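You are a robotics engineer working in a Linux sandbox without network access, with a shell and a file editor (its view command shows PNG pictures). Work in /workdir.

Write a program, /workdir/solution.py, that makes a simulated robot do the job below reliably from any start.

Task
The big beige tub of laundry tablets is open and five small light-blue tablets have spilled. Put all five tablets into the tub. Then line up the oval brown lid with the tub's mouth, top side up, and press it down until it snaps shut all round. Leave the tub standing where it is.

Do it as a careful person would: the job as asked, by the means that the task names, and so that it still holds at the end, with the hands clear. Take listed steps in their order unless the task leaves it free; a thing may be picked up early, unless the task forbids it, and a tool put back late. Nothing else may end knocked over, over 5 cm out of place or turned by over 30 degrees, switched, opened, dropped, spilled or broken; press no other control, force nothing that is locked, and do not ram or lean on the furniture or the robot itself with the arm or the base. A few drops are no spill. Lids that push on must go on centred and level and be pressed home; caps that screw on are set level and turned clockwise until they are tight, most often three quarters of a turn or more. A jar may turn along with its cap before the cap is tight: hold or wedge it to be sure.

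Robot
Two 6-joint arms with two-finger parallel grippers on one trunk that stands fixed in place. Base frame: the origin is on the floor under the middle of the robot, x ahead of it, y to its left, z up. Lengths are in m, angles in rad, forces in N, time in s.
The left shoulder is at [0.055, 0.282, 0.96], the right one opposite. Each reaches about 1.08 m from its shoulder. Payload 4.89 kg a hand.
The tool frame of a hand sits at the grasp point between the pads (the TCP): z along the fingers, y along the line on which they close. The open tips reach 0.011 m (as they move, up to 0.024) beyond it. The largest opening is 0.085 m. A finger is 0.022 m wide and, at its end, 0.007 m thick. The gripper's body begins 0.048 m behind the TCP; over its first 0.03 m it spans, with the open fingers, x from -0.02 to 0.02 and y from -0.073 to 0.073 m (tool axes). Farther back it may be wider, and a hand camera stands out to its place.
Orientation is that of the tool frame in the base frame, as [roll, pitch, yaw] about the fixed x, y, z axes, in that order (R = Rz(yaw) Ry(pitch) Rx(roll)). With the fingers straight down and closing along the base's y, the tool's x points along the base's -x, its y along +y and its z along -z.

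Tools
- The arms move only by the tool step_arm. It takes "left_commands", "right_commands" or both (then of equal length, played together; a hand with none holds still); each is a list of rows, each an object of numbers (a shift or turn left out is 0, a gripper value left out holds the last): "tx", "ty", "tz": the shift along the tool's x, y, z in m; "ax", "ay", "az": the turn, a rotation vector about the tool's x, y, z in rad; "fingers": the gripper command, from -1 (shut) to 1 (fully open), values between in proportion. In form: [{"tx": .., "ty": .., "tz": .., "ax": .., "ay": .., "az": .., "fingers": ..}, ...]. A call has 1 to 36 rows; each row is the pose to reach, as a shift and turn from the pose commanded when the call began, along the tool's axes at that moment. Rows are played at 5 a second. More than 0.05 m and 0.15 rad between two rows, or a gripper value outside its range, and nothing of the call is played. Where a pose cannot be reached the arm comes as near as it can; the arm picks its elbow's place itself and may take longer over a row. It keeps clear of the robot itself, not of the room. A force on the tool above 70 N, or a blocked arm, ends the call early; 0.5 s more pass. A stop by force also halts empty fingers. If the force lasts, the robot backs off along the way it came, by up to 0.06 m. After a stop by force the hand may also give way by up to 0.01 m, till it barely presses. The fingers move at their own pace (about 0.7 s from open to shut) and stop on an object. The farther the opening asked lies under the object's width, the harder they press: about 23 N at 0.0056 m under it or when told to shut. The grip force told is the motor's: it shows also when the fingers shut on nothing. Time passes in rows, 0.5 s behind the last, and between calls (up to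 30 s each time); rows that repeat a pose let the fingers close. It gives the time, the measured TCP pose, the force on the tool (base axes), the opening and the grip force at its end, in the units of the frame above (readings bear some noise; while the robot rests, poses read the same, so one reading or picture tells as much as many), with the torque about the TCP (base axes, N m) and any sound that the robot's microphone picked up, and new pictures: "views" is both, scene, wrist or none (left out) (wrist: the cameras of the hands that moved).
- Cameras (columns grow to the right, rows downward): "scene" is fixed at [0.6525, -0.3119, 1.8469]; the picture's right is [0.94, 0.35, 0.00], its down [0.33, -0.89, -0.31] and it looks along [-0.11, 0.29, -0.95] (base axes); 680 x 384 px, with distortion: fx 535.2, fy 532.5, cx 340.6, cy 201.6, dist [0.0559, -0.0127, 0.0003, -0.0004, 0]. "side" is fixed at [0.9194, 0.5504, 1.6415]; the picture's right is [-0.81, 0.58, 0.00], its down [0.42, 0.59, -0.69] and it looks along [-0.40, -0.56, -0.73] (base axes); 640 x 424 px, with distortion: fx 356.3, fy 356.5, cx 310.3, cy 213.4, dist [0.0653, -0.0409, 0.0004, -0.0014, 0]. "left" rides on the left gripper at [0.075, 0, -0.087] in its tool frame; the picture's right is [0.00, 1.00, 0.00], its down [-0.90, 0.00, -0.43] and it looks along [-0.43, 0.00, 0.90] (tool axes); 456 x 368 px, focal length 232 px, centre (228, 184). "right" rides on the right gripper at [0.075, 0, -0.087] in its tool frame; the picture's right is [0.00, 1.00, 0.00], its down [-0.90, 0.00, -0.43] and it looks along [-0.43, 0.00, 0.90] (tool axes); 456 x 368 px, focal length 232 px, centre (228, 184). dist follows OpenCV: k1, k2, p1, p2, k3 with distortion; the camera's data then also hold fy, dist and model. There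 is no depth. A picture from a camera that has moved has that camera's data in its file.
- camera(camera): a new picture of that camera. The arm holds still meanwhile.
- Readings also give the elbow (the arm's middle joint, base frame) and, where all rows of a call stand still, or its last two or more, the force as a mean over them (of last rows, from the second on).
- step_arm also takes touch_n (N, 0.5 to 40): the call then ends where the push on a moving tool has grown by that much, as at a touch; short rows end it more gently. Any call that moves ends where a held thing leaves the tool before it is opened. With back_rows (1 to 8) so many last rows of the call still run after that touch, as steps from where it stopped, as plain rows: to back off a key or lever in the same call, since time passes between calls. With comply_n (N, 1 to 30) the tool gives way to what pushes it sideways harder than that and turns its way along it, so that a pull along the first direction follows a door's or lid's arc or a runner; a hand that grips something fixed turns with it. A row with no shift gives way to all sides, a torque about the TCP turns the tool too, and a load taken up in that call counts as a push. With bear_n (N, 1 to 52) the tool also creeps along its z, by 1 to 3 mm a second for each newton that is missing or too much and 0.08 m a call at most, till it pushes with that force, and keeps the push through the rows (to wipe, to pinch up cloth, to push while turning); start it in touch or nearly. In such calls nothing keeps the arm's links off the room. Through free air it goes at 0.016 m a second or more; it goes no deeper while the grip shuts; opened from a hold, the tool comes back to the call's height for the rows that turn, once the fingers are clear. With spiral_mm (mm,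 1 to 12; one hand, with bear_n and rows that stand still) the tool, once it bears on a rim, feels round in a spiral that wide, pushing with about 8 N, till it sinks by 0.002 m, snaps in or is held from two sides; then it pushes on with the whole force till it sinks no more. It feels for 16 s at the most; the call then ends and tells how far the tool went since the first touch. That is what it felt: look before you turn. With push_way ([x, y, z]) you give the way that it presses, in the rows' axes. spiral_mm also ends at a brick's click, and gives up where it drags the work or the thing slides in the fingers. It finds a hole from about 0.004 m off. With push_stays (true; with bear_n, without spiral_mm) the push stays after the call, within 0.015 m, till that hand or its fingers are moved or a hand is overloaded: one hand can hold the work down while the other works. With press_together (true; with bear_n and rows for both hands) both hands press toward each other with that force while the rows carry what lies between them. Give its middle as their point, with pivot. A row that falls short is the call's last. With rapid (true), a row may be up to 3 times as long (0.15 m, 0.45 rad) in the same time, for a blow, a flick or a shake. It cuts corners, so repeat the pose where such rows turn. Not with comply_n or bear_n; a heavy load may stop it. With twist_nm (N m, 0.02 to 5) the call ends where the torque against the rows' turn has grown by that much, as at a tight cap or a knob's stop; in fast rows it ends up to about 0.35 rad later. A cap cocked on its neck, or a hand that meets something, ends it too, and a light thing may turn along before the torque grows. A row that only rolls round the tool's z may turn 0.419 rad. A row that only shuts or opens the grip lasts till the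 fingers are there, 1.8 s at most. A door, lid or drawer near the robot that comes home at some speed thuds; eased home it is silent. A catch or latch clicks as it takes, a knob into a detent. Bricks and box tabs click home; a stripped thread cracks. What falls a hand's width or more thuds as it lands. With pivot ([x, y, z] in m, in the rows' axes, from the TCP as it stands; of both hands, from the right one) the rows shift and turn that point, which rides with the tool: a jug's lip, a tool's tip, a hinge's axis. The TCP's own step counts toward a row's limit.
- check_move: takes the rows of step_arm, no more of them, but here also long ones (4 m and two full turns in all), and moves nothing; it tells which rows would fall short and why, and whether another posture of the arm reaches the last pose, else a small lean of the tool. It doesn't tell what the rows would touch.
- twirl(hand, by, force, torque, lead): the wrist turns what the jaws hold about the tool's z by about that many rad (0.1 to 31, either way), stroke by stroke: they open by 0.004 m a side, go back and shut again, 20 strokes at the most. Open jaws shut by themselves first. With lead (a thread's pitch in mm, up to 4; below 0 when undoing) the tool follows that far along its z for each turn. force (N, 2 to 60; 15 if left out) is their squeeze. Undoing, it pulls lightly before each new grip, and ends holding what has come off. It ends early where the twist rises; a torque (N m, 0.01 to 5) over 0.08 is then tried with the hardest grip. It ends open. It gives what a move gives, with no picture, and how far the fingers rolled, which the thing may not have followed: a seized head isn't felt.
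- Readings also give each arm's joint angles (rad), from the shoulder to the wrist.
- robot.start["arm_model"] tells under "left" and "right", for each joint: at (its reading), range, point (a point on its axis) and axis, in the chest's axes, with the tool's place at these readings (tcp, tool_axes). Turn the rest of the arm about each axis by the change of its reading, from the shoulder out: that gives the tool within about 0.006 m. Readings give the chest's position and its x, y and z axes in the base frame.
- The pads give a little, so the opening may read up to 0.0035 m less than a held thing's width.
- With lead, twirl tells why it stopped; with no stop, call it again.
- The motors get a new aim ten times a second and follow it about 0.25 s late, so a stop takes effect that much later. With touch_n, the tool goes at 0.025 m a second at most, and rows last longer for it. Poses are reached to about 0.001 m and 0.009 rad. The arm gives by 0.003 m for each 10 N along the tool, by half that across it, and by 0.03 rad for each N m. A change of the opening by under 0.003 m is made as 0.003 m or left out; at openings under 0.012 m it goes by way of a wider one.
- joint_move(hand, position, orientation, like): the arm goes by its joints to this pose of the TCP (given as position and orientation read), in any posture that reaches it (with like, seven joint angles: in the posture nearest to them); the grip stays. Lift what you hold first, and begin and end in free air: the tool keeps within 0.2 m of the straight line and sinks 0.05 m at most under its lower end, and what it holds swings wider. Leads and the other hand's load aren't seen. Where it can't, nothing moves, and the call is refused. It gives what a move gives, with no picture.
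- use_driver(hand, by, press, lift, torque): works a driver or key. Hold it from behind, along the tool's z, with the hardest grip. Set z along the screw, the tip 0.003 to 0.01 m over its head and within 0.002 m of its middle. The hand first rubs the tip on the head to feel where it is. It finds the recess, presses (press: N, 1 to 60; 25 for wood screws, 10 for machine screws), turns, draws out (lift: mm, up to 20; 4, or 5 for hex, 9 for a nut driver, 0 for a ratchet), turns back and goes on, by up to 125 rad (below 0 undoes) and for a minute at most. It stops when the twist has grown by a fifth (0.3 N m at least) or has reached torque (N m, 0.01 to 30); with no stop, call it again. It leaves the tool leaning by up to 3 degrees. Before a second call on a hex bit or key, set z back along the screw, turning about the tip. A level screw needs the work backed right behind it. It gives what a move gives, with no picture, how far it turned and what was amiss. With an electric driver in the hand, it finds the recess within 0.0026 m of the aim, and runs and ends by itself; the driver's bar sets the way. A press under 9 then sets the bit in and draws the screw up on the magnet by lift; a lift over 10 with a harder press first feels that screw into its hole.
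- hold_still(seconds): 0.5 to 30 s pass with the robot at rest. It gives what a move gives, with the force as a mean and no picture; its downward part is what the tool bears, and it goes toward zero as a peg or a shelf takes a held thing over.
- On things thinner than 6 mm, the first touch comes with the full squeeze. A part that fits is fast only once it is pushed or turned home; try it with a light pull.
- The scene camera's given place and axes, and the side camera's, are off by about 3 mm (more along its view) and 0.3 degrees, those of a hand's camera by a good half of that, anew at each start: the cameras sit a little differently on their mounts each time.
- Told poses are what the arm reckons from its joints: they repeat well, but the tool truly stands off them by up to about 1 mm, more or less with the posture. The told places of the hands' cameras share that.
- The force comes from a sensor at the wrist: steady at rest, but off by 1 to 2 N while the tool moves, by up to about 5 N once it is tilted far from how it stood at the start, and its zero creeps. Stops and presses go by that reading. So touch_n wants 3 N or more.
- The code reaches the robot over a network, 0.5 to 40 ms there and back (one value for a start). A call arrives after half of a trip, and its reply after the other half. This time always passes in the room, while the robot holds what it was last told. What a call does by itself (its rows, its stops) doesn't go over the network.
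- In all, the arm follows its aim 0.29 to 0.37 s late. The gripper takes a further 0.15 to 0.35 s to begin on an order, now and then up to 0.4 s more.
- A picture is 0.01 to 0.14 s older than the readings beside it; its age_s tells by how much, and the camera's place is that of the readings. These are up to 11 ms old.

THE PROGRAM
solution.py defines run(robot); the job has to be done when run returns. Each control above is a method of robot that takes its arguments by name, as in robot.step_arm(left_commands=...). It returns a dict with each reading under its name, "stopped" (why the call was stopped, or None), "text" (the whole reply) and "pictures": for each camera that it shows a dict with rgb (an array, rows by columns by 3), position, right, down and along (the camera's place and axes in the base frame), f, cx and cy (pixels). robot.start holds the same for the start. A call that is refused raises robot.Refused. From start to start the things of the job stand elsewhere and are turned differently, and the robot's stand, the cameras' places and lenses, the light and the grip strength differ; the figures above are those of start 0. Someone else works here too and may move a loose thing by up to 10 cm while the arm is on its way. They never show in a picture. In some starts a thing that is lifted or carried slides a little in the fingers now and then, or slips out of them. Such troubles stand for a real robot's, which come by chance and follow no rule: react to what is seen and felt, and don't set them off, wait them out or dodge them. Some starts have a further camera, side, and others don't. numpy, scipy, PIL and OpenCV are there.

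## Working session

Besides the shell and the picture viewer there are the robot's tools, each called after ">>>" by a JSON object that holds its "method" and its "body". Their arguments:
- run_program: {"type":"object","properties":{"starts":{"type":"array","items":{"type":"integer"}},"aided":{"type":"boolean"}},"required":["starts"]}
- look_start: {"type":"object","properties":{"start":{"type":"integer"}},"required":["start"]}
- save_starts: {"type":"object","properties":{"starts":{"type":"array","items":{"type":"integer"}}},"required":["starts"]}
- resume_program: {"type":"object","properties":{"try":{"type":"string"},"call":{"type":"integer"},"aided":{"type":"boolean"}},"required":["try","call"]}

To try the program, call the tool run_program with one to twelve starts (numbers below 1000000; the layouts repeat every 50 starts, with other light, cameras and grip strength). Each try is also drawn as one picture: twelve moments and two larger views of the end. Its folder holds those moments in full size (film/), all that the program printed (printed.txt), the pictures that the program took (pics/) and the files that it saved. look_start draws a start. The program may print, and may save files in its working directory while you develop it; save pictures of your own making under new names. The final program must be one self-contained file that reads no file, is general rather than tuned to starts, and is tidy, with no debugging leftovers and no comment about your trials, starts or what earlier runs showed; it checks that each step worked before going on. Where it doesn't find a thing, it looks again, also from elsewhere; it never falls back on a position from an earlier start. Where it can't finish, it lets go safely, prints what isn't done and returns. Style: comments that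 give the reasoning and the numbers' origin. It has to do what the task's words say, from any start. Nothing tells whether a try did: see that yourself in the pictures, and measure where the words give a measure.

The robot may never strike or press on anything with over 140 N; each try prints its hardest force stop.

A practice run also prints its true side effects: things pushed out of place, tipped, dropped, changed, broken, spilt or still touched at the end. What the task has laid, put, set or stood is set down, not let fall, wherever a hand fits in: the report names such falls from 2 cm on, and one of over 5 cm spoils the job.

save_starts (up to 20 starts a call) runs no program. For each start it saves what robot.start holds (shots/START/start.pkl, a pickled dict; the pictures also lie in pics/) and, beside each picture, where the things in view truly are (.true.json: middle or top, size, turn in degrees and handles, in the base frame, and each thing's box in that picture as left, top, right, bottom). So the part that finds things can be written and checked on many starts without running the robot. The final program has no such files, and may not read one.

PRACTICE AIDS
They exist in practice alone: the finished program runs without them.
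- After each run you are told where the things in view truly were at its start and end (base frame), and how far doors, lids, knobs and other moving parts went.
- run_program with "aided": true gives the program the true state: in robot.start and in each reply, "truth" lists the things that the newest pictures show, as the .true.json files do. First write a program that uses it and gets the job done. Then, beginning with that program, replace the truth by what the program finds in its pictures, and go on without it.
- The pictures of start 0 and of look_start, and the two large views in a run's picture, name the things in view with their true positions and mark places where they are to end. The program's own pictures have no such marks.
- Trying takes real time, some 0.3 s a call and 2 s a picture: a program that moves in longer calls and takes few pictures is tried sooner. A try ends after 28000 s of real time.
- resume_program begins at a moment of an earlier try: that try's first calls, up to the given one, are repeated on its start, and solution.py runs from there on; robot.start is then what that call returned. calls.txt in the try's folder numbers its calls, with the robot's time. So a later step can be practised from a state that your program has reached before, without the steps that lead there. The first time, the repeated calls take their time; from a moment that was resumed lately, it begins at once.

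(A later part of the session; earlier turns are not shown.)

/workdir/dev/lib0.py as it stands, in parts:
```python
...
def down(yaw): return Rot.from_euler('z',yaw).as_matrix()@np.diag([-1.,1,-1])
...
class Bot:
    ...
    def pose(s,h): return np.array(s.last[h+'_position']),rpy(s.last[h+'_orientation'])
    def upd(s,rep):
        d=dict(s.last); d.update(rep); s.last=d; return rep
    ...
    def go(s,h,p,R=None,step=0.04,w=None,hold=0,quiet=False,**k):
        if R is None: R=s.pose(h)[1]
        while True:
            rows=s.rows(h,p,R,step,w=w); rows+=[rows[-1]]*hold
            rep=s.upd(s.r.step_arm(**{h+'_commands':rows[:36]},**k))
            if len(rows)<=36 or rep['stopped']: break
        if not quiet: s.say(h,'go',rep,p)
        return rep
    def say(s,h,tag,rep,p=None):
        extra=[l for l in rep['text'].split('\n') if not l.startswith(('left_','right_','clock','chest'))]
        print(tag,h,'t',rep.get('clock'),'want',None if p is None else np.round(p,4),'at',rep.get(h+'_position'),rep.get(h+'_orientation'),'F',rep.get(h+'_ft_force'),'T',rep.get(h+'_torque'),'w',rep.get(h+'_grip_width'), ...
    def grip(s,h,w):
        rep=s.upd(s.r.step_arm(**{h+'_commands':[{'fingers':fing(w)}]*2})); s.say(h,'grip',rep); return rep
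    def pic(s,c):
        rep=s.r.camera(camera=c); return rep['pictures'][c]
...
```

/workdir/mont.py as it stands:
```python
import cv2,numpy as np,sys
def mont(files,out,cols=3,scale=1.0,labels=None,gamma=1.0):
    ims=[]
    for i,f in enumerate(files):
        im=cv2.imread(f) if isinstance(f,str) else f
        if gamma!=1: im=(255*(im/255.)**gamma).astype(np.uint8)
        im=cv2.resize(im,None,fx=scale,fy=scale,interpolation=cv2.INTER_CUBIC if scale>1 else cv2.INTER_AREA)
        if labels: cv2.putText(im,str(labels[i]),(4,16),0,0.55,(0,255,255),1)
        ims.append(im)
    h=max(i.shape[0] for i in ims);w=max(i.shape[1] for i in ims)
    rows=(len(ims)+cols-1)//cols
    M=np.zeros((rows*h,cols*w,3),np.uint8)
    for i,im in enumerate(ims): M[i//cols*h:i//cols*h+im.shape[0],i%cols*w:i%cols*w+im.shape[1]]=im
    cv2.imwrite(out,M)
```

View /workdir/v/a.png

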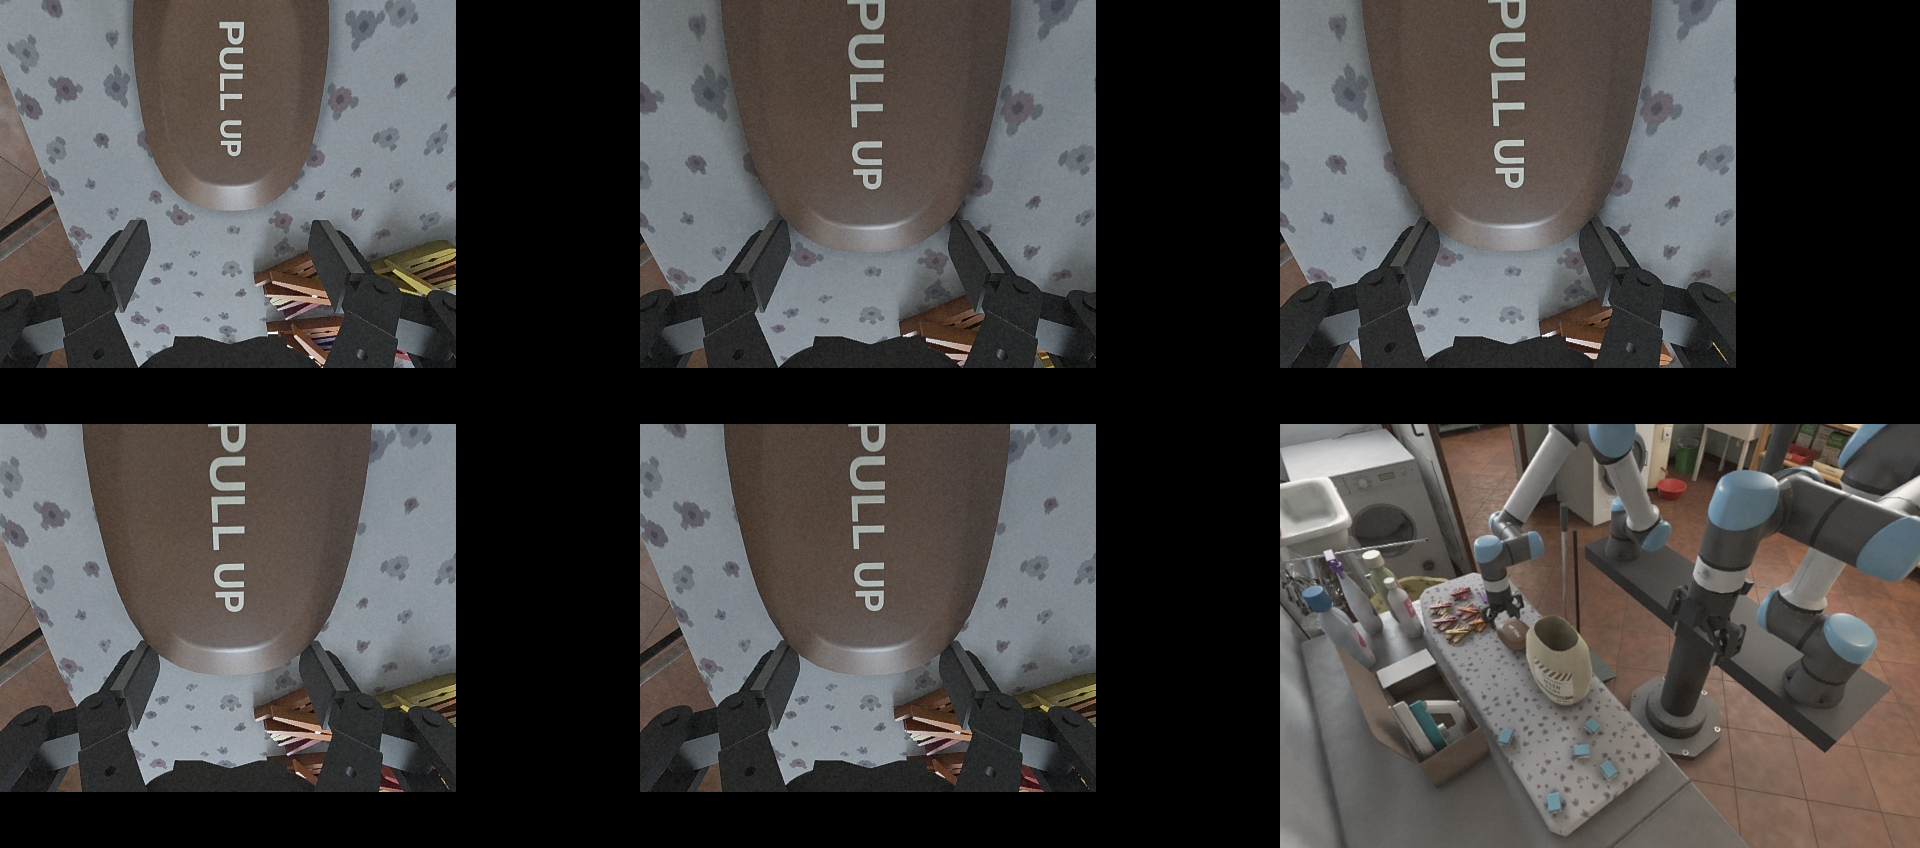

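```bash
cd /workdir; sed -i "s/extra=\[l for l in rep\['text'\].split('\\\\n') if not l.startswith(('left_','right_','clock','chest'))\]/extra=[l for l in rep['text'].split('\\\\n') if not l.startswith(('left_','right_','clock','chest','left joints','right joints','stopped'))]/" dev/lib0.py; grep -n extra= dev/lib0.py; cat > dev/e3.py <<'E'
def tr(rep,key):
    return [(t['centre'],t.get('yaw'),t.get('tilt'),t.get('foot_top_z')) for t in rep.get('truth',[]) if key in t['name']]
def run(robot):
    b=Bot(robot)
    b.go('right',[0.45,-0.3,1.25],down(0))
    tub=np.array([0.62,-0.024])
    for (x,y,yaw),depth in [((0.669,0.276,91),0.03),((0.695,0.197,148),0.06)]:
        R=down(np.radians(yaw-180))
        b.go('left',[x,y,1.05],R,w=0.05,quiet=True)
        b.go('left',[x,y,0.83],R,quiet=True); b.pic('left')
        b.go('left',[x,y,0.793],R,step=0.015,hold=1)
        b.grip('left',0.02); b.pic('left')
        b.go('left',[x,y,1.04],R)
        R=down(0)
        b.go('left',[*tub,1.04],R,hold=1); b.pic('left')
        b.go('left',[*tub,0.978-depth],R,step=0.005,touch_n=4); b.pic('left'); b.pic('side')
        b.grip('left',0.04); b.pic('left')
        b.go('left',[*tub,1.06],R)
    b.go('left',[0.5,0.3,1.15],down(0),w=0.085)
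    R=down(-np.pi/2)
    y=-0.25-0.065
    b.go('right',[0.65,y,1.0],R)
    b.go('right',[0.65,y,0.82],R,hold=1)
    b.go('right',[0.65,y,0.7795],R,step=0.01,hold=1)
    b.grip('right',0.07)
    b.go('right',[0.65,y,1.03],R,step=0.02)
    R=down(np.radians(-89))
    P=tub-0.065*R[:2,0]
    b.go('right',[*P,1.03],R,step=0.02,hold=1); print(tr(robot.camera(camera='right'),'lid'))
    b.go('right',[*P,1.0],R,step=0.01,hold=1); print(tr(robot.camera(camera='right'),'lid'))
    for z in (0.994,0.991,0.988,0.985):
        rep=b.go('right',[*P,z],R,step=0.001,touch_n=3); print(tr(robot.camera(camera='right'),'tub'))
        if rep['stopped']: break
    b.grip('right',0.085); print(tr(robot.camera(camera='right'),'tub'))
    b.go('right',[*P,1.05],R,step=0.01); print(tr(robot.camera(camera='right'),'tub'))
    b.go('right',[*tub,1.05],R,w=0.0,hold=3)
    b.go('right',[*tub,1.0],R,step=0.002,touch_n=4)
    for i in range(12):
        p=b.pose('right')[0]
        rep=b.go('right',[*tub,p[2]-0.002],R,hold=2); print(tr(robot.camera(camera='right'),'tub'))
        if rep['right_ft_force'][2]>50: break
    b.go('right',[*tub,1.1],R,w=0.085); print(tr(robot.camera(camera='right'),'tub')); b.pic('side')
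E
cat dev/lib0.py dev/e3.py > solution.py
```

```text
33:        extra=[l for l in rep['text'].split('\n') if not l.startswith(('left_','right_','clock','chest','left joints','right joints','stopped'))]
```

>>> {"method": "run_program", "body": {"starts": [0], "aided": true}}

```text
start 0: the program ran to its end; ended at 95 s after 76 calls; force stops 0; side effects: none; picture: runs/007_start0/film.png
truly, at the start (base frame, m): laundry tablet middle [0.817, 0.263, 0.775], turned -114.0 degrees; laundry tablet tub middle [0.62, -0.024, 0.872], turned 91.0 degrees; laundry tablet middle [0.695, 0.197, 0.775], turned 148.0 degrees; laundry tablet middle [0.669, 0.276, 0.775], turned 91.0 degrees; laundry tablet middle [0.834, 0.05, 0.775], turned 40.0 degrees; laundry tablet middle [0.632, 0.156, 0.775], turned 103.0 degrees
truly, at the end (base frame, m): laundry tablet middle [0.817, 0.263, 0.775], turned -114.0 degrees; laundry tablet tub middle [0.621, -0.024, 0.872], turned 92.0 degrees; laundry tablet middle [0.629, 0.288, 0.775], turned 26.0 degrees; laundry tablet middle [0.834, 0.05, 0.775], turned 40.0 degrees; laundry tablet middle [0.632, 0.156, 0.775], turned 103.0 degrees; tablet tub lid middle [0.621, -0.024, 0.988], turned -89.0 degrees; ironing board middle [0.694, -0.186, 0.743], turned -90.0 degrees; iron dial middle [0.956, -0.031, 0.821], turned to 180.0 degrees (shut 0.0, open 180.0); cordless iron middle [0.957, -0.031, 0.858], turned 21.0 degrees
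truly, parts that move: top desk drawer slides from 0 (shut) to 400 (open) mm: 0 at the start, 0 to 0 on the way, 0 at the end; contact plate of the iron dock slides from 0 (shut) to 4 (open) mm: -0 at the start, -0 to -0 on the way, -0 at the end; iron dial turns from 0 (shut) to 180 (open) degrees: 180 at the start, 180 to 180 on the way, 180 at the end; iron box flap turns from 0 (shut) to 150 (open) degrees: 11.9 at the start, 11.9 to 11.9 on the way, 11.9 at the end; clothes peg jaw turns from 0 (shut) to 18 (open) degrees: -0 at the start, -0 to -0 on the way, -0 at the end; clothes peg jaw turns from 0 (shut) to 18 (open) degrees: -0 at the start, -0 to -0 on the way, -0 at the end; clothes peg jaw turns from 0 (shut) to 18 (open) degrees: -0 at the start, -0 to -0 on the way, -0 at the end; wide desk drawer slides from 0 (shut) to 400 (open) mm: 0 at the start, 0 to 0 on the way, 0 at the end
0.6201, -0.0239, 1.0222] [3.142, 0.0, 1.586] F [0.2, -0.7, 23.4] T [0.03, -0.02, -0.02] w 0.0 12.9 q [0.419, 0.461, 0.0, 1.307, 1.768, 1.571, 1.974] stop None []
[([0.621, -0.024, 0.872], 92.0, 0, [0.766, 0.978]), ([0.621, -0.024, 0.989], -89.0, 0, [0.979, 0.999])]
go right t 86.7 want [ 0.62   -0.024   1.0202] at [0.6204, -0.0237, 1.0214] [3.14, 0.002, 1.586] F [0.7, -0.7, 25.0] T [-0.07, 0.04, -0.01] w 0.0 13.3 q [0.419, 0.461, 0.0, 1.309, 1.772, 1.573, 1.974] stop None ['heard: snap']
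[([0.621, -0.024, 0.872], 92.0, 0, [0.766, 0.978]), ([0.621, -0.024, 0.988], -89.0, 0, [0.978, 0.998])]
go right t 88.0 want [ 0.62   -0.024   1.0194] at [0.6201, -0.0237, 1.0214] [3.133, 0.0, 1.588] F [2.0, -0.1, 28.5] T [-0.05, 0.05, -0.25] w 0.0 13.3 q [0.419, 0.457, 0.0, 1.316, 1.78, 1.574, 1.972] stop None []
[([0.621, -0.024, 0.872], 92.0, 0, [0.766, 0.978]), ([0.621, -0.024, 0.988], -89.0, 0, [0.978, 0.998])]
go right t 89.3 want [ 0.62   -0.024   1.0194] at [0.6204, -0.024, 1.0214] [-3.138, -0.004, 1.588] F [2.1, 2.1, 32.6] T [-0.17, 0.03, -0.05] w 0.0 13.2 q [0.417, 0.461, 0.0, 1.307, 1.768, 1.566, 1.969] stop None []
[([0.621, -0.024, 0.872], 92.0, 0, [0.766, 0.978]), ([0.621, -0.024, 0.988], -89.0, 0, [0.978, 0.998])]
go right t 90.7 want [ 0.62   -0.024   1.0194] at [0.6201, -0.0237, 1.0213] [3.133, 0.002, 1.588] F [1.2, -0.1, 36.2] T [-0.04, 0.09, -0.02] w 0.0 13.3 q [0.421, 0.457, 0.0, 1.316, 1.78, 1.574, 1.972] stop None []
[([0.621, -0.024, 0.872], 92.0, 0, [0.766, 0.978]), ([0.621, -0.024, 0.988], -89.0, 0, [0.978, 0.998])]
go right t 92.0 want [ 0.62   -0.024   1.0193] at [0.6201, -0.024, 1.0213] [3.14, -0.003, 1.588] F [2.8, 2.6, 39.8] T [-0.2, -0.02, -0.03] w 0.0 13.0 q [0.417, 0.459, 0.0, 1.312, 1.775, 1.567, 1.969] stop None []
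[([0.621, -0.024, 0.872], 92.0, 0, [0.766, 0.978]), ([0.621, -0.024, 0.988], -89.0, 0, [0.978, 0.998])]
go right t 93.3 want [ 0.62   -0.024   1.0193] at [0.6201, -0.0241, 1.0213] [-3.14, -0.004, 1.588] F [2.9, 2.9, 41.8] T [-0.14, 0.0, -0.03] w 0.0 12.8 q [0.417, 0.461, 0.0, 1.311, 1.77, 1.567, 1.969] stop None []
[([0.621, -0.024, 0.872], 92.0, 0, [0.766, 0.978]), ([0.621, -0.024, 0.988], -89.0, 0, [0.978, 0.998])]
go right t 95.1 want [ 0.62  -0.024  1.1  ] at [0.6195, -0.0246, 1.0775] [-3.123, 0.012, 1.595] F [0.2, 0.6, -1.4] T [-0.09, 0.04, -0.03] w 0.0849 0.0 q [0.419, 0.454, 0.0, 1.169, 1.6, 1.574, 1.967] stop None []
[([0.621, -0.024, 0.872], 92.0, 0, [0.766, 0.978]), ([0.621, -0.024, 0.988], -89.0, 0, [0.978, 0.998])]
```

```bash
cd /workdir; cat > pr.sh <<'E'
#!/bin/bash
sed -e 's/ q \[[^]]*\]//' -e 's/; the commanded pose now lies on the row.s line, as far along as the tool got//' -e 's/ T \[[^]]*\]//' "$1" | cut -c1-${2:-260}
E
chmod +x pr.sh; ./pr.sh runs/007_start0/printed.txt | head -62; python3 -c "
from mont import *
import glob
f=sorted(glob.glob('runs/007_start0/pics/*left.png'))[1:]
g=sorted(glob.glob('runs/007_start0/pics/*right.png'))[1:]
print(f)
mont(f+[g[0],g[1],g[5],g[6],g[7],g[-1]],'v/a.png',4,1,None,0.7)
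"
```

```text
go right t 1.9 want [ 0.45 -0.3   1.25] at [0.4499, -0.3003, 1.25] [3.14, -0.001, 3.141] F [0.0, 0.6, -0.6] w 0.0851 0.1 stop None []
go left t 8.4 want [0.669 0.276 0.793] at [0.6685, 0.276, 0.7931] [3.138, 0.005, 1.586] F [0.1, 0.3, 0.1] w 0.0504 0.0 stop None []
grip left t 10.8 want None at [0.6684, 0.276, 0.7932] [3.138, 0.005, 1.586] F [0.1, 0.1, 0.0] w 0.0281 22.6 stop None []
go left t 13.0 want [0.669 0.276 1.04 ] at [0.6688, 0.275, 1.0404] [3.138, 0.0, 1.587] F [0.1, 0.0, -0.4] w 0.0173 0.0 stop stopped in row 7 (left hand): the held thing left the tool; the commanded pose is now the measured one ['heard: thud']
go left t 16.3 want [ 0.62  -0.024  1.04 ] at [0.6197, -0.0243, 1.0399] [3.136, 0.002, 3.141] F [-0.3, 0.2, 0.0] w 0.0205 0.0 stop None []
go left t 20.8 want [ 0.62  -0.024  0.948] at [0.6198, -0.0243, 0.9486] [-3.138, -0.002, 3.14] F [-0.3, 0.2, 0.2] w 0.0205 0.0 stop None []
grip left t 22.4 want None at [0.6198, -0.0243, 0.9485] [-3.138, -0.002, 3.14] F [-0.2, 0.2, 0.1] w 0.0405 0.1 stop None []
go left t 23.7 want [ 0.62  -0.024  1.06 ] at [0.6201, -0.0231, 1.0594] [-3.138, -0.002, 3.14] F [-0.1, 0.1, 0.0] w 0.0405 0.0 stop None []
go left t 29.0 want [0.695 0.197 0.793] at [0.6955, 0.197, 0.7933] [3.14, -0.002, 2.58] F [-0.1, 0.2, 0.1] w 0.0504 0.1 stop None []
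grip left t 31.4 want None at [0.6955, 0.197, 0.7933] [3.14, -0.002, 2.58] F [-0.2, 0.3, 0.2] w 0.0281 22.4 stop None []
go left t 33.5 want [0.695 0.197 1.04 ] at [0.6941, 0.1978, 1.04] [3.14, -0.002, 2.58] F [0.3, 0.0, -0.4] w 0.0281 22.3 stop None []
go left t 36.5 want [ 0.62  -0.024  1.04 ] at [0.6204, -0.0238, 1.0409] [-3.135, 0.007, 3.141] F [0.2, 0.1, -0.5] w 0.0281 23.0 stop None []
go left t 43.1 want [ 0.62  -0.024  0.918] at [0.6196, -0.0241, 0.9178] [-3.14, -0.005, 3.141] F [0.4, 0.2, -0.4] w 0.0281 22.4 stop None []
grip left t 44.7 want None at [0.6196, -0.0241, 0.9178] [-3.14, -0.005, 3.141] F [0.1, -0.1, -0.2] w 0.0405 0.1 stop None ['heard: thud']
go left t 46.2 want [ 0.62  -0.024  1.06 ] at [0.6194, -0.0242, 1.0605] [3.135, 0.003, 3.142] F [0.6, 0.2, 0.0] w 0.0405 0.0 stop None []
go left t 48.7 want [0.5  0.3  1.15] at [0.499, 0.2994, 1.149] [-3.138, -0.002, 3.14] F [-0.1, -0.2, 0.1] w 0.0851 0.1 stop None []
go right t 52.0 want [ 0.65  -0.315  1.   ] at [0.6501, -0.3153, 0.9999] [-3.136, 0.002, 1.569] F [-0.4, 0.4, -0.7] w 0.0851 0.0 stop None []
go right t 53.9 want [ 0.65  -0.315  0.82 ] at [0.6514, -0.3148, 0.8199] [3.138, -0.002, 1.569] F [0.9, 0.0, -0.5] w 0.0851 0.0 stop None []
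go right t 55.8 want [ 0.65   -0.315   0.7795] at [0.6497, -0.315, 0.7802] [3.136, -0.002, 1.569] F [0.2, 0.2, -0.3] w 0.0851 0.1 stop None []
grip right t 58.0 want None at [0.6496, -0.3149, 0.7805] [3.137, -0.003, 1.578] F [-0.5, 0.4, 2.4] w 0.0789 22.3 stop None []
go right t 61.3 want [ 0.65  -0.315  1.03 ] at [0.6505, -0.3146, 1.0292] [-3.14, 0.002, 1.569] F [0.0, 0.2, -1.3] w 0.0789 22.7 stop None []
go right t 64.6 want [ 0.6211 -0.089   1.03  ] at [0.6217, -0.0881, 1.0297] [-3.138, 0.0, 1.586] F [0.6, -0.8, -0.7] w 0.0789 22.2 stop None []
[([0.621, -0.023, 1.025], -89.0, 1, [1.014, 1.036])]
go right t 66.1 want [ 0.6211 -0.089   1.    ] at [0.6215, -0.0894, 1.0001] [3.138, -0.001, 1.586] F [0.1, 0.1, -0.2] w 0.0789 22.3 stop None []
[([0.621, -0.024, 0.996], -89.0, 0, [0.985, 1.006])]
go right t 68.7 want [ 0.6211 -0.089   0.994 ] at [0.6213, -0.0891, 0.9945] [3.141, 0.0, 1.592] F [1.3, -0.4, 0.2] w 0.078 20.9 stop stopped in row 7 (right hand): the force on the tool changed by as much as was asked []
[([0.621, -0.024, 0.872], 92.0, 0, [0.766, 0.978]), ([0.62, -0.023, 0.99], -89.0, 1, [0.979, 1.001])]
grip right t 70.2 want None at [0.6213, -0.089, 0.9946] [3.141, 0.0, 1.592] F [0.8, 0.1, 0.3] w 0.0851 0.0 stop None []
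[([0.621, -0.024, 0.872], 92.0, 0, [0.766, 0.978]), ([0.621, -0.024, 0.99], -89.0, 0, [0.98, 1.0])]
go right t 72.1 want [ 0.6211 -0.089   1.05  ] at [0.6205, -0.0893, 1.0499] [3.141, 0.0, 1.592] F [0.2, -0.2, -1.5] w 0.0851 0.1 stop None []
[([0.621, -0.024, 0.872], 92.0, 0, [0.766, 0.978]), ([0.621, -0.024, 0.99], -89.0, 0, [0.98, 1.0])]
go right t 73.8 want [ 0.62  -0.024  1.05 ] at [0.6204, -0.0231, 1.0497] [-3.14, 0.005, 1.583] F [0.7, -0.3, -0.9] w 0.0 18.5 stop None []
go right t 77.5 want [ 0.62  -0.024  1.   ] at [0.6208, -0.0237, 1.0228] [-3.14, 0.005, 1.583] F [0.5, 0.3, 0.5] w 0.0 18.4 stop stopped in row 16 (right hand): the force on the tool changed by as much as was asked []
go right t 78.8 want [ 0.62   -0.024   1.0208] at [0.6198, -0.0238, 1.0226] [3.136, -0.006, 1.593] F [0.9, 0.8, 3.3] w 0.0 12.6 stop None []
[([0.621, -0.024, 0.872], 92.0, 0, [0.766, 0.978]), ([0.621, -0.024, 0.99], -89.0, 0, [0.98, 1.0])]
go right t 80.1 want [ 0.62   -0.024   1.0206] at [0.6202, -0.0241, 1.0225] [-3.142, -0.002, 1.585] F [0.1, 0.9, 7.5] w 0.0 13.0 stop None []
[([0.621, -0.024, 0.872], 92.0, 0, [0.766, 0.978]), ([0.621, -0.024, 0.99], -89.0, 0, [0.979, 1.0])]
go right t 81.4 want [ 0.62   -0.024   1.0205] at [0.6199, -0.0241, 1.0224] [3.141, 0.0, 1.594] F [1.9, 0.2, 11.4] w 0.0 12.8 stop None []
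[([0.621, -0.024, 0.872], 92.0, 0, [0.766, 0.978]), ([0.621, -0.024, 0.99], -89.0, 0, [0.979, 1.0])]
go right t 82.8 want [ 0.62   -0.024   1.0204] at [0.6202, -0.0237, 1.0223] [-3.138, 0.0, 1.586] F [0.2, -0.2, 15.5] w 0.0 13.4 stop None []
[([0.621, -0.024, 0.872], 92.0, 0, [0.766, 0.978]), ([0.621, -0.024, 0.989], -89.0, 0, [0.979, 0.999])]
go right t 84.1 want [ 0.62   -0.024   1.0203] at [0.6201, -0.0241, 1.0222] [3.136, -0.002, 1.587] F [0.0, 0.4, 18.8] w 0.0 12.6 stop None []
[([0.621, -0.024, 0.872], 92.0, 0, [0.766, 0.978]), ([0.621, -0.024, 0.989], -89.0, 0, [0.979, 0.999])]
go right t 85.4 want [ 0.62   -0.024   1.0202] at [0.6201, -0.0239, 1.0222] [3.142, 0.0, 1.586] F [0.2, -0.7, 23.4] w 0.0 12.9 stop None []
[([0.621, -0.024, 0.872], 92.0, 0, [0.766, 0.978]), ([0.621, -0.024, 0.989], -89.0, 0, [0.979, 0.999])]
go right t 86.7 want [ 0.62   -0.024   1.0202] at [0.6204, -0.0237, 1.0214] [3.14, 0.002, 1.586] F [0.7, -0.7, 25.0] w 0.0 13.3 stop None ['heard: snap']
[([0.621, -0.024, 0.872], 92.0, 0, [0.766, 0.978]), ([0.621, -0.024, 0.988], -89.0, 0, [0.978, 0.998])]
go right t 88.0 want [ 0.62   -0.024   1.0194] at [0.6201, -0.0237, 1.0214] [3.133, 0.0, 1.588] F [2.0, -0.1, 28.5] w 0.0 13.3 stop None []
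[([0.621, -0.024, 0.872], 92.0, 0, [0.766, 0.978]), ([0.621, -0.024, 0.988], -89.0, 0, [0.978, 0.998])]
go right t 89.3 want [ 0.62   -0.024   1.0194] at [0.6204, -0.024, 1.0214] [-3.138, -0.004, 1.588] F [2.1, 2.1, 32.6] w 0.0 13.2 stop None []
[([0.621, -0.024, 0.872], 92.0, 0, [0.766, 0.978]), ([0.621, -0.024, 0.988], -89.0, 0, [0.978, 0.998])]
go right t 90.7 want [ 0.62   -0.024   1.0194] at [0.6201, -0.0237, 1.0213] [3.133, 0.002, 1.588] F [1.2, -0.1, 36.2] w 0.0 13.3 stop None []
[([0.621, -0.024, 0.872], 92.0, 0, [0.766, 0.978]), ([0.621, -0.024, 0.988], -89.0, 0, [0.978, 0.998])]
go right t 92.0 want [ 0.62   -0.024   1.0193] at [0.6201, -0.024, 1.0213] [3.14, -0.003, 1.588] F [2.8, 2.6, 39.8] w 0.0 13.0 stop None []
[([0.621, -0.024, 0.872], 92.0, 0, [0.766, 0.978]), ([0.621, -0.024, 0.988], -89.0, 0, [0.978, 0.998])]
go right t 93.3 want [ 0.62   -0.024   1.0193] at [0.6201, -0.0241, 1.0213] [-3.14, -0.004, 1.588] F [2.9, 2.9, 41.8] w 0.0 12.8 stop None []
[([0.621, -0.024, 0.872], 92.0, 0, [0.766, 0.978]), ([0.621, -0.024, 0.988], -89.0, 0, [0.978, 0.998])]
go right t 95.1 want [ 0.62  -0.024  1.1  ] at [0.6195, -0.0246, 1.0775] [-3.123, 0.012, 1.595] F [0.2, 0.6, -1.4] w 0.0849 0.0 stop None []
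[([0.621, -0.024, 0.872], 92.0, 0, [0.766, 0.978]), ([0.621, -0.024, 0.988], -89.0, 0, [0.978, 0.998])]
['runs/007_start0/pics/005_left.png', 'runs/007_start0/pics/009_left.png', 'runs/007_start0/pics/013_left.png', 'runs/007_start0/pics/015_left.png', 'runs/007_start0/pics/019_left.png', 'runs/007_start0/pics/024_left.png', 'runs/007_start0/pics/027_left.png', 'runs/007_start0/pics/031_left.png', 'runs/007_start0/pics/034_left.png', 'runs/007_start0/pics/037_left.png']
```

View /workdir/v/a.png

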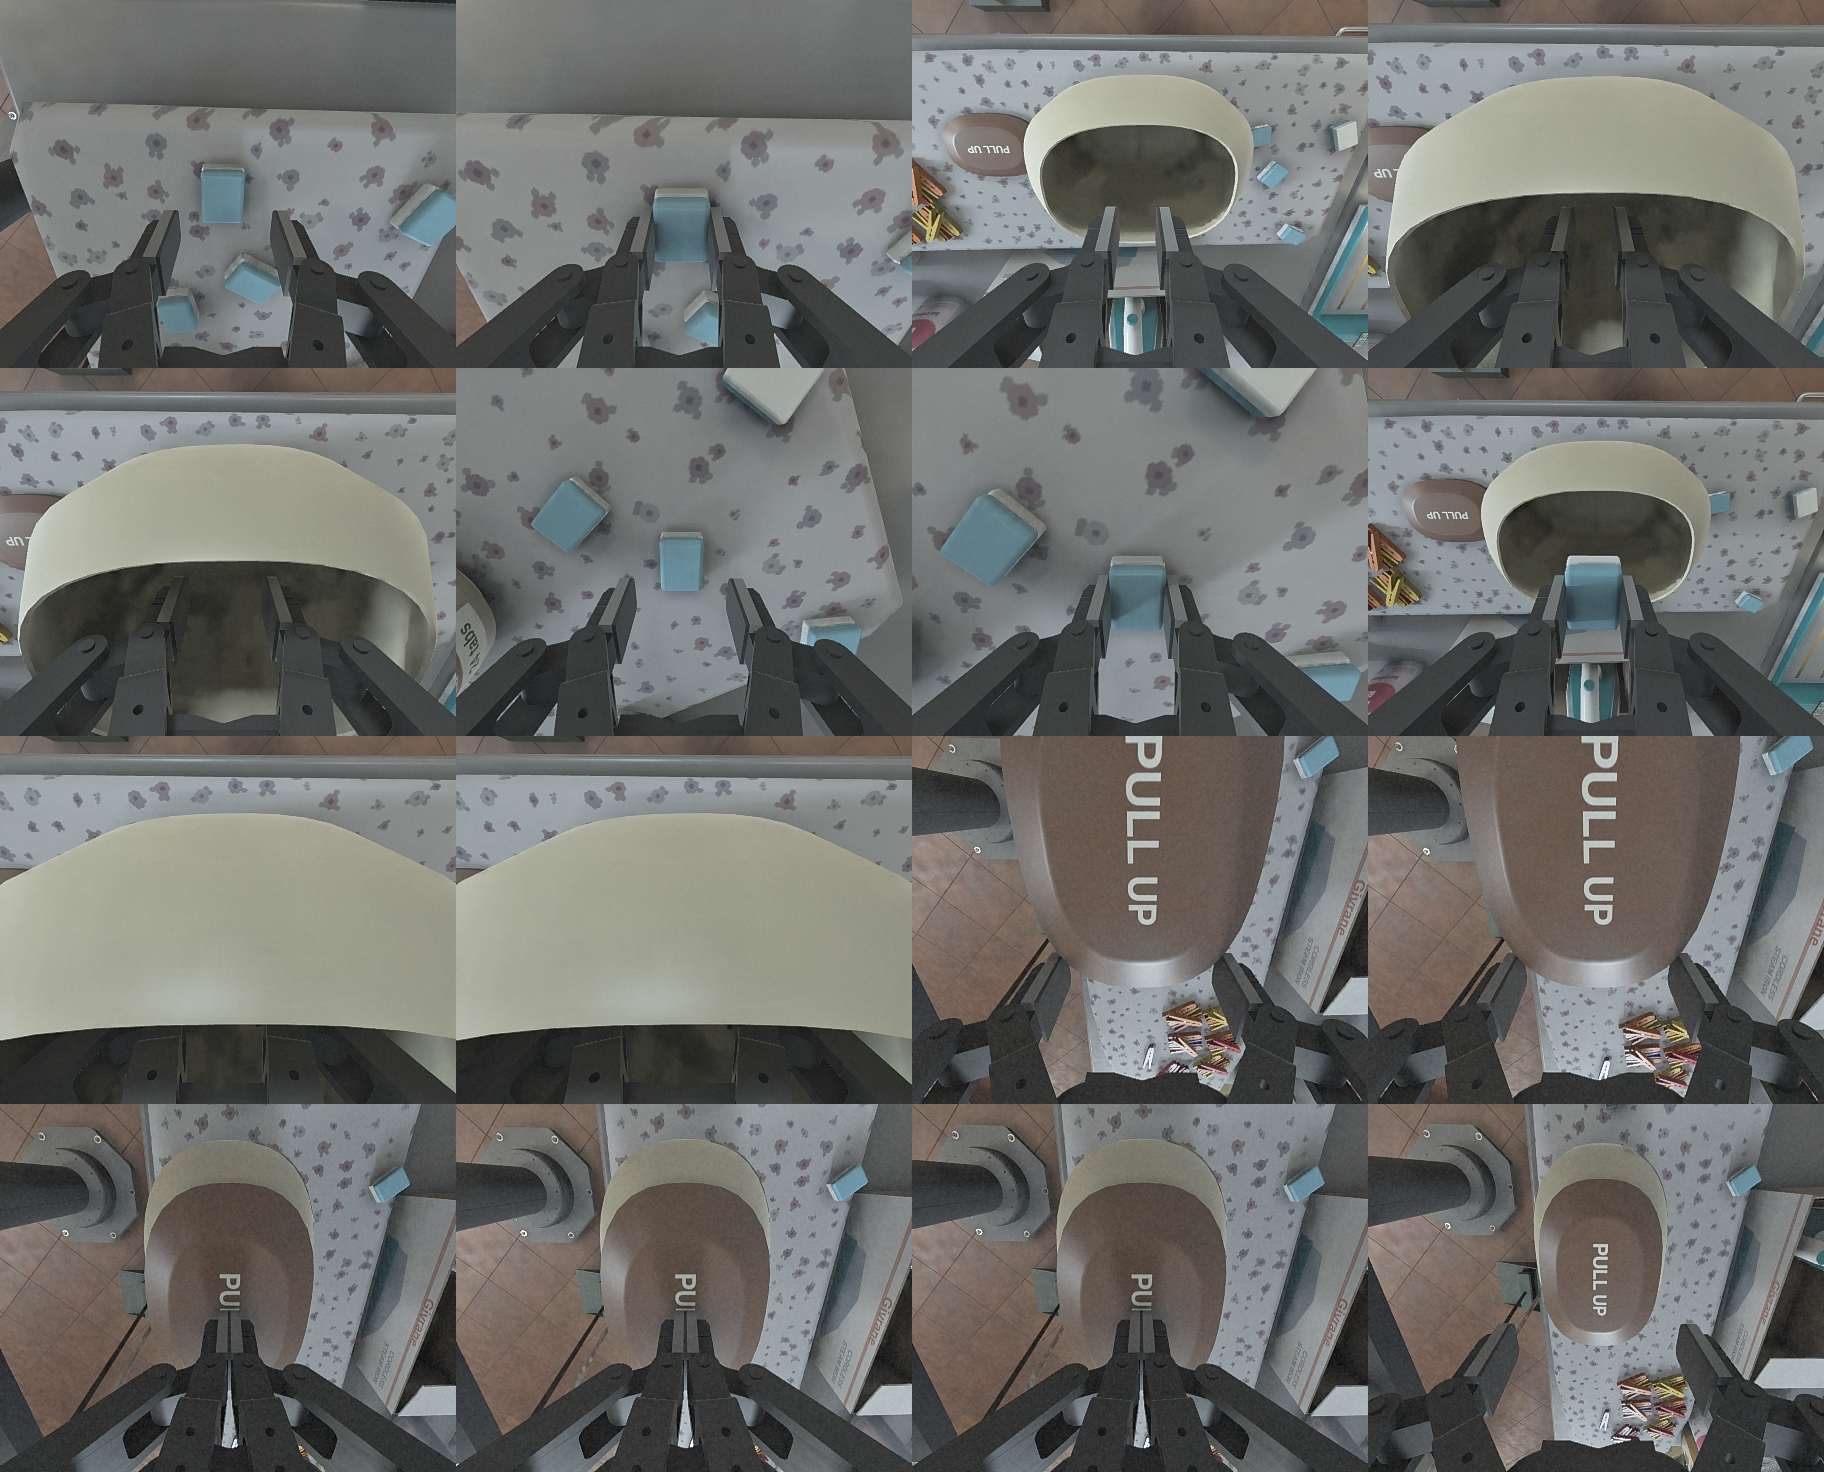

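```bash
cd /workdir; sed -n 34,50p runs/007_start0/calls.txt; cat > dev/e4.py <<'E'
def tr(rep,key):
    return [(t['centre'],t.get('yaw'),t.get('tilt'),t.get('foot_top_z')) for t in rep.get('truth',[]) if key in t['name']]
def run(robot):
    b=Bot(robot); b.upd(robot.hold_still(seconds=0.5))
    tub=np.array([0.6203,-0.024])
    dx,dy,da=OFF
    R=down(np.radians(-89+da))
    P=tub-0.065*R[:2,0]+[dx,dy]
    b.go('right',[*P,1.0],R,step=0.01,hold=2); print(tr(robot.camera(camera='right'),'tub'))
    rep=b.go('right',[*P,0.985],R,step=0.001,touch_n=3); print(tr(robot.camera(camera='right'),'tub'))
    b.grip('right',0.085)
    b.go('right',[*P,1.05],R,step=0.01); print(tr(robot.camera(camera='right'),'tub'))
    b.go('right',[*tub,1.05],R,w=0.0,hold=3)
    b.go('right',[*tub,1.0],R,step=0.002,touch_n=4)
    for f in (15,30,45):
        rep=b.upd(robot.step_arm(right_commands=[{'tz':0}]*8,bear_n=f)); b.say('right','bear',rep); print(tr(robot.camera(camera='right'),'tub'))
    b.go('right',[*tub,1.1],R,w=0.085); print(tr(robot.camera(camera='right'),'tub'))
E
(cat dev/lib0.py; echo "OFF=(0.003,0,0)"; cat dev/e4.py) > solution.py
```

```text
34 53.9 s step_arm
35 55.8 s step_arm
36 58.0 s step_arm
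37 61.3 s step_arm
38 64.6 s step_arm
39 64.6 s camera
40 66.1 s step_arm
41 66.1 s camera
42 68.7 s step_arm
43 68.7 s camera
44 70.2 s step_arm
45 70.2 s camera
46 72.1 s step_arm
47 72.1 s camera
48 73.8 s step_arm
49 77.5 s step_arm
50 78.8 s step_arm
```

>>> {"method": "resume_program", "body": {"try": "runs/007_start0", "call": 38, "aided": true}}

```text
start 0: the program ran to its end; ended at 88 s after 18 calls; force stops 0; side effects: none; picture: runs/008_start0/film.png
truly, at the start (base frame, m): laundry tablet middle [0.817, 0.263, 0.775], turned -114.0 degrees; laundry tablet tub middle [0.62, -0.024, 0.872], turned 91.0 degrees; laundry tablet middle [0.695, 0.197, 0.775], turned 148.0 degrees; laundry tablet middle [0.669, 0.276, 0.775], turned 91.0 degrees; laundry tablet middle [0.834, 0.05, 0.775], turned 40.0 degrees; laundry tablet middle [0.632, 0.156, 0.775], turned 103.0 degrees
truly, at the end (base frame, m): laundry tablet middle [0.817, 0.263, 0.775], turned -114.0 degrees; laundry tablet tub middle [0.62, -0.024, 0.872], turned 91.0 degrees; laundry tablet middle [0.613, 0.012, 0.779], turned -150.0 degrees; laundry tablet middle [0.629, 0.288, 0.775], turned 26.0 degrees; laundry tablet middle [0.834, 0.05, 0.775], turned 40.0 degrees; laundry tablet middle [0.632, 0.156, 0.775], turned 103.0 degrees; tablet tub lid middle [0.625, -0.023, 0.988], turned -89.0 degrees; ironing board middle [0.694, -0.186, 0.743], turned -90.0 degrees; iron dial middle [0.956, -0.031, 0.821], turned to 180.0 degrees (shut 0.0, open 180.0); cordless iron middle [0.957, -0.031, 0.858], turned 21.0 degrees
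truly, parts that move: top desk drawer slides from 0 (shut) to 400 (open) mm: 0 at the start, 0 to 0 on the way, 0 at the end; contact plate of the iron dock slides from 0 (shut) to 4 (open) mm: -0 at the start, -0 to -0 on the way, -0 at the end; iron dial turns from 0 (shut) to 180 (open) degrees: 180 at the start, 180 to 180 on the way, 180 at the end; iron box flap turns from 0 (shut) to 150 (open) degrees: 11.9 at the start, 11.9 to 11.9 on the way, 11.9 at the end; clothes peg jaw turns from 0 (shut) to 18 (open) degrees: -0 at the start, -0 to -0 on the way, -0 at the end; clothes peg jaw turns from 0 (shut) to 18 (open) degrees: -0 at the start, -0 to -0 on the way, -0 at the end; clothes peg jaw turns from 0 (shut) to 18 (open) degrees: -0 at the start, -0 to -0 on the way, -0 at the end; wide desk drawer slides from 0 (shut) to 400 (open) mm: 0 at the start, 0 to 0 on the way, 0 at the end
ommanded pose now lies on the row's line, as far along as the tool got []
[([0.62, -0.024, 0.872], 91.0, 0, [0.766, 0.978]), ([0.624, -0.024, 0.988], -89.0, 0, [0.978, 0.998])]
grip right t 71.5 want None at [0.6245, -0.0888, 0.9923] [-3.138, 0.0, 1.587] F [0.1, -0.2, -0.5] T [0.02, 0.01, 0.01] w 0.0851 0.0 q [0.325, 0.403, 0.0, 1.468, 1.868, 1.569, 1.88] stop None []
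go right t 73.4 want [ 0.6244 -0.089   1.05  ] at [0.6243, -0.089, 1.0499] [3.133, 0.005, 1.587] F [0.5, 0.4, -1.2] T [-0.07, 0.08, -0.04] w 0.0851 0.2 q [0.326, 0.368, 0.0, 1.37, 1.744, 1.578, 1.881] stop None []
[([0.62, -0.024, 0.872], 91.0, 0, [0.766, 0.978]), ([0.624, -0.023, 0.988], -89.0, 0, [0.978, 0.998])]
go right t 75.1 want [ 0.6203 -0.024   1.05  ] at [0.6203, -0.0241, 1.0501] [-3.136, 0.002, 1.588] F [0.0, -1.0, -0.3] T [0.14, -0.02, -0.01] w 0.0 18.6 q [0.419, 0.452, 0.0, 1.246, 1.691, 1.569, 1.972] stop None []
go right t 79.3 want [ 0.6203 -0.024   1.    ] at [0.6203, -0.0238, 1.021] [3.14, -0.002, 1.588] F [0.6, 0.3, 0.3] T [-0.05, 0.12, 0.0] w 0.0 19.0 q [0.419, 0.459, 0.0, 1.312, 1.773, 1.571, 1.972] stop stopped in row 18 (right hand): the force on the tool changed by as much as was asked; the commanded pose now lies on the row's line, as far along as the tool got []
bear right t 81.6 want None at [0.6204, -0.0238, 1.0209] [3.135, -0.002, 1.588] F [-1.1, -1.0, 15.5] T [-0.08, 0.16, 0.0] w 0.0 12.8 q [0.419, 0.459, 0.0, 1.316, 1.78, 1.573, 1.974] stop None []
[([0.62, -0.024, 0.872], 91.0, 0, [0.766, 0.978]), ([0.624, -0.023, 0.988], -89.0, 0, [0.978, 0.998])]
bear right t 83.9 want None at [0.6206, -0.0237, 1.0208] [3.131, -0.002, 1.588] F [-2.6, -2.1, 31.1] T [-0.14, 0.23, 0.0] w 0.0 12.9 q [0.419, 0.457, 0.0, 1.318, 1.785, 1.573, 1.974] stop None []
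[([0.62, -0.024, 0.872], 91.0, 0, [0.766, 0.978]), ([0.625, -0.023, 0.988], -89.0, 0, [0.978, 0.998])]
bear right t 86.2 want None at [0.6208, -0.0235, 1.0207] [3.126, -0.002, 1.588] F [-4.0, -2.6, 46.6] T [-0.22, 0.3, 0.0] w 0.0 13.3 q [0.421, 0.457, 0.0, 1.321, 1.794, 1.574, 1.974] stop None []
[([0.621, -0.024, 0.872], 91.0, 0, [0.766, 0.978]), ([0.625, -0.023, 0.988], -89.0, 0, [0.978, 0.998])]
go right t 88.0 want [ 0.6203 -0.024   1.1   ] at [0.6209, -0.0243, 1.0767] [-3.122, -0.002, 1.588] F [0.5, -0.1, -0.8] T [0.0, 0.07, -0.02] w 0.0849 0.1 q [0.414, 0.45, 0.0, 1.176, 1.611, 1.562, 1.967] stop None ['heard: snap']
[([0.62, -0.024, 0.872], 91.0, 0, [0.766, 0.978]), ([0.625, -0.023, 0.988], -89.0, 0, [0.978, 0.998])]
```

```bash
cd /workdir; ./pr.sh runs/008_start0/printed.txt | head -8; cat > dev/e4.py <<'E'
def tr(rep,key):
    return [(t['centre'],t.get('yaw'),t.get('tilt'),t.get('foot_top_z')) for t in rep.get('truth',[]) if key in t['name']]
def run(robot):
    b=Bot(robot); b.upd(robot.hold_still(seconds=0.5))
    tub=np.array([0.6203,-0.024])
    def sh(tag,rep):
        print(tag,rep['right_position'],rep['right_ft_force'],rep['right_grip_width'],[l for l in rep['text'].split('\n') if 'heard' in l],(rep['stopped'] or '')[:50],tr(robot.camera(camera='right'),'tub'))
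    for dx,dy,da in OFFS:
        R=down(np.radians(-89+da))
        P=tub-0.065*R[:2,0]+[dx,dy]
        print('---',dx,dy,da)
        sh('hover',b.go('right',[*P,1.0],R,step=0.005,hold=2,quiet=True))
        sh('touch',b.go('right',[*P,0.985],R,step=0.001,touch_n=3,quiet=True))
E
(cat dev/lib0.py; echo "OFFS=[(0,0,0),(0.001,0,0),(0.002,0,0),(0.003,0,0),(0.004,0,0),(-0.002,0,0),(-0.003,0,0),(-0.004,0,0),(-0.006,0,0),(0,0.002,0),(0,0.004,0),(0,-0.002,0),(0,-0.004,0),(0,0,3),(0,0,6),(0,0,10)]"; cat dev/e4.py) > solution.py
```

```text
go right t 67.3 want [ 0.6244 -0.089   1.    ] at [0.6239, -0.0889, 1.0001] [3.138, -0.002, 1.587] F [0.7, 0.1, -0.5] w 0.0789 22.5 stop None []
[([0.62, -0.024, 0.872], 91.0, 0, [0.766, 0.978]), ([0.624, -0.024, 0.995], -89.0, 0, [0.985, 1.006])]
go right t 70.0 want [ 0.6244 -0.089   0.985 ] at [0.6244, -0.0888, 0.9923] [3.136, -0.004, 1.587] F [-0.1, 0.0, 0.9] w 0.0789 23.0 stop stopped in row 11 (right hand): the force on the tool changed by as much as was asked []
[([0.62, -0.024, 0.872], 91.0, 0, [0.766, 0.978]), ([0.624, -0.024, 0.988], -89.0, 0, [0.978, 0.998])]
grip right t 71.5 want None at [0.6245, -0.0888, 0.9923] [-3.138, 0.0, 1.587] F [0.1, -0.2, -0.5] w 0.0851 0.0 stop None []
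go right t 73.4 want [ 0.6244 -0.089   1.05  ] at [0.6243, -0.089, 1.0499] [3.133, 0.005, 1.587] F [0.5, 0.4, -1.2] w 0.0851 0.2 stop None []
[([0.62, -0.024, 0.872], 91.0, 0, [0.766, 0.978]), ([0.624, -0.023, 0.988], -89.0, 0, [0.978, 0.998])]
go right t 75.1 want [ 0.6203 -0.024   1.05  ] at [0.6203, -0.0241, 1.0501] [-3.136, 0.002, 1.588] F [0.0, -1.0, -0.3] w 0.0 18.6 stop None []
```

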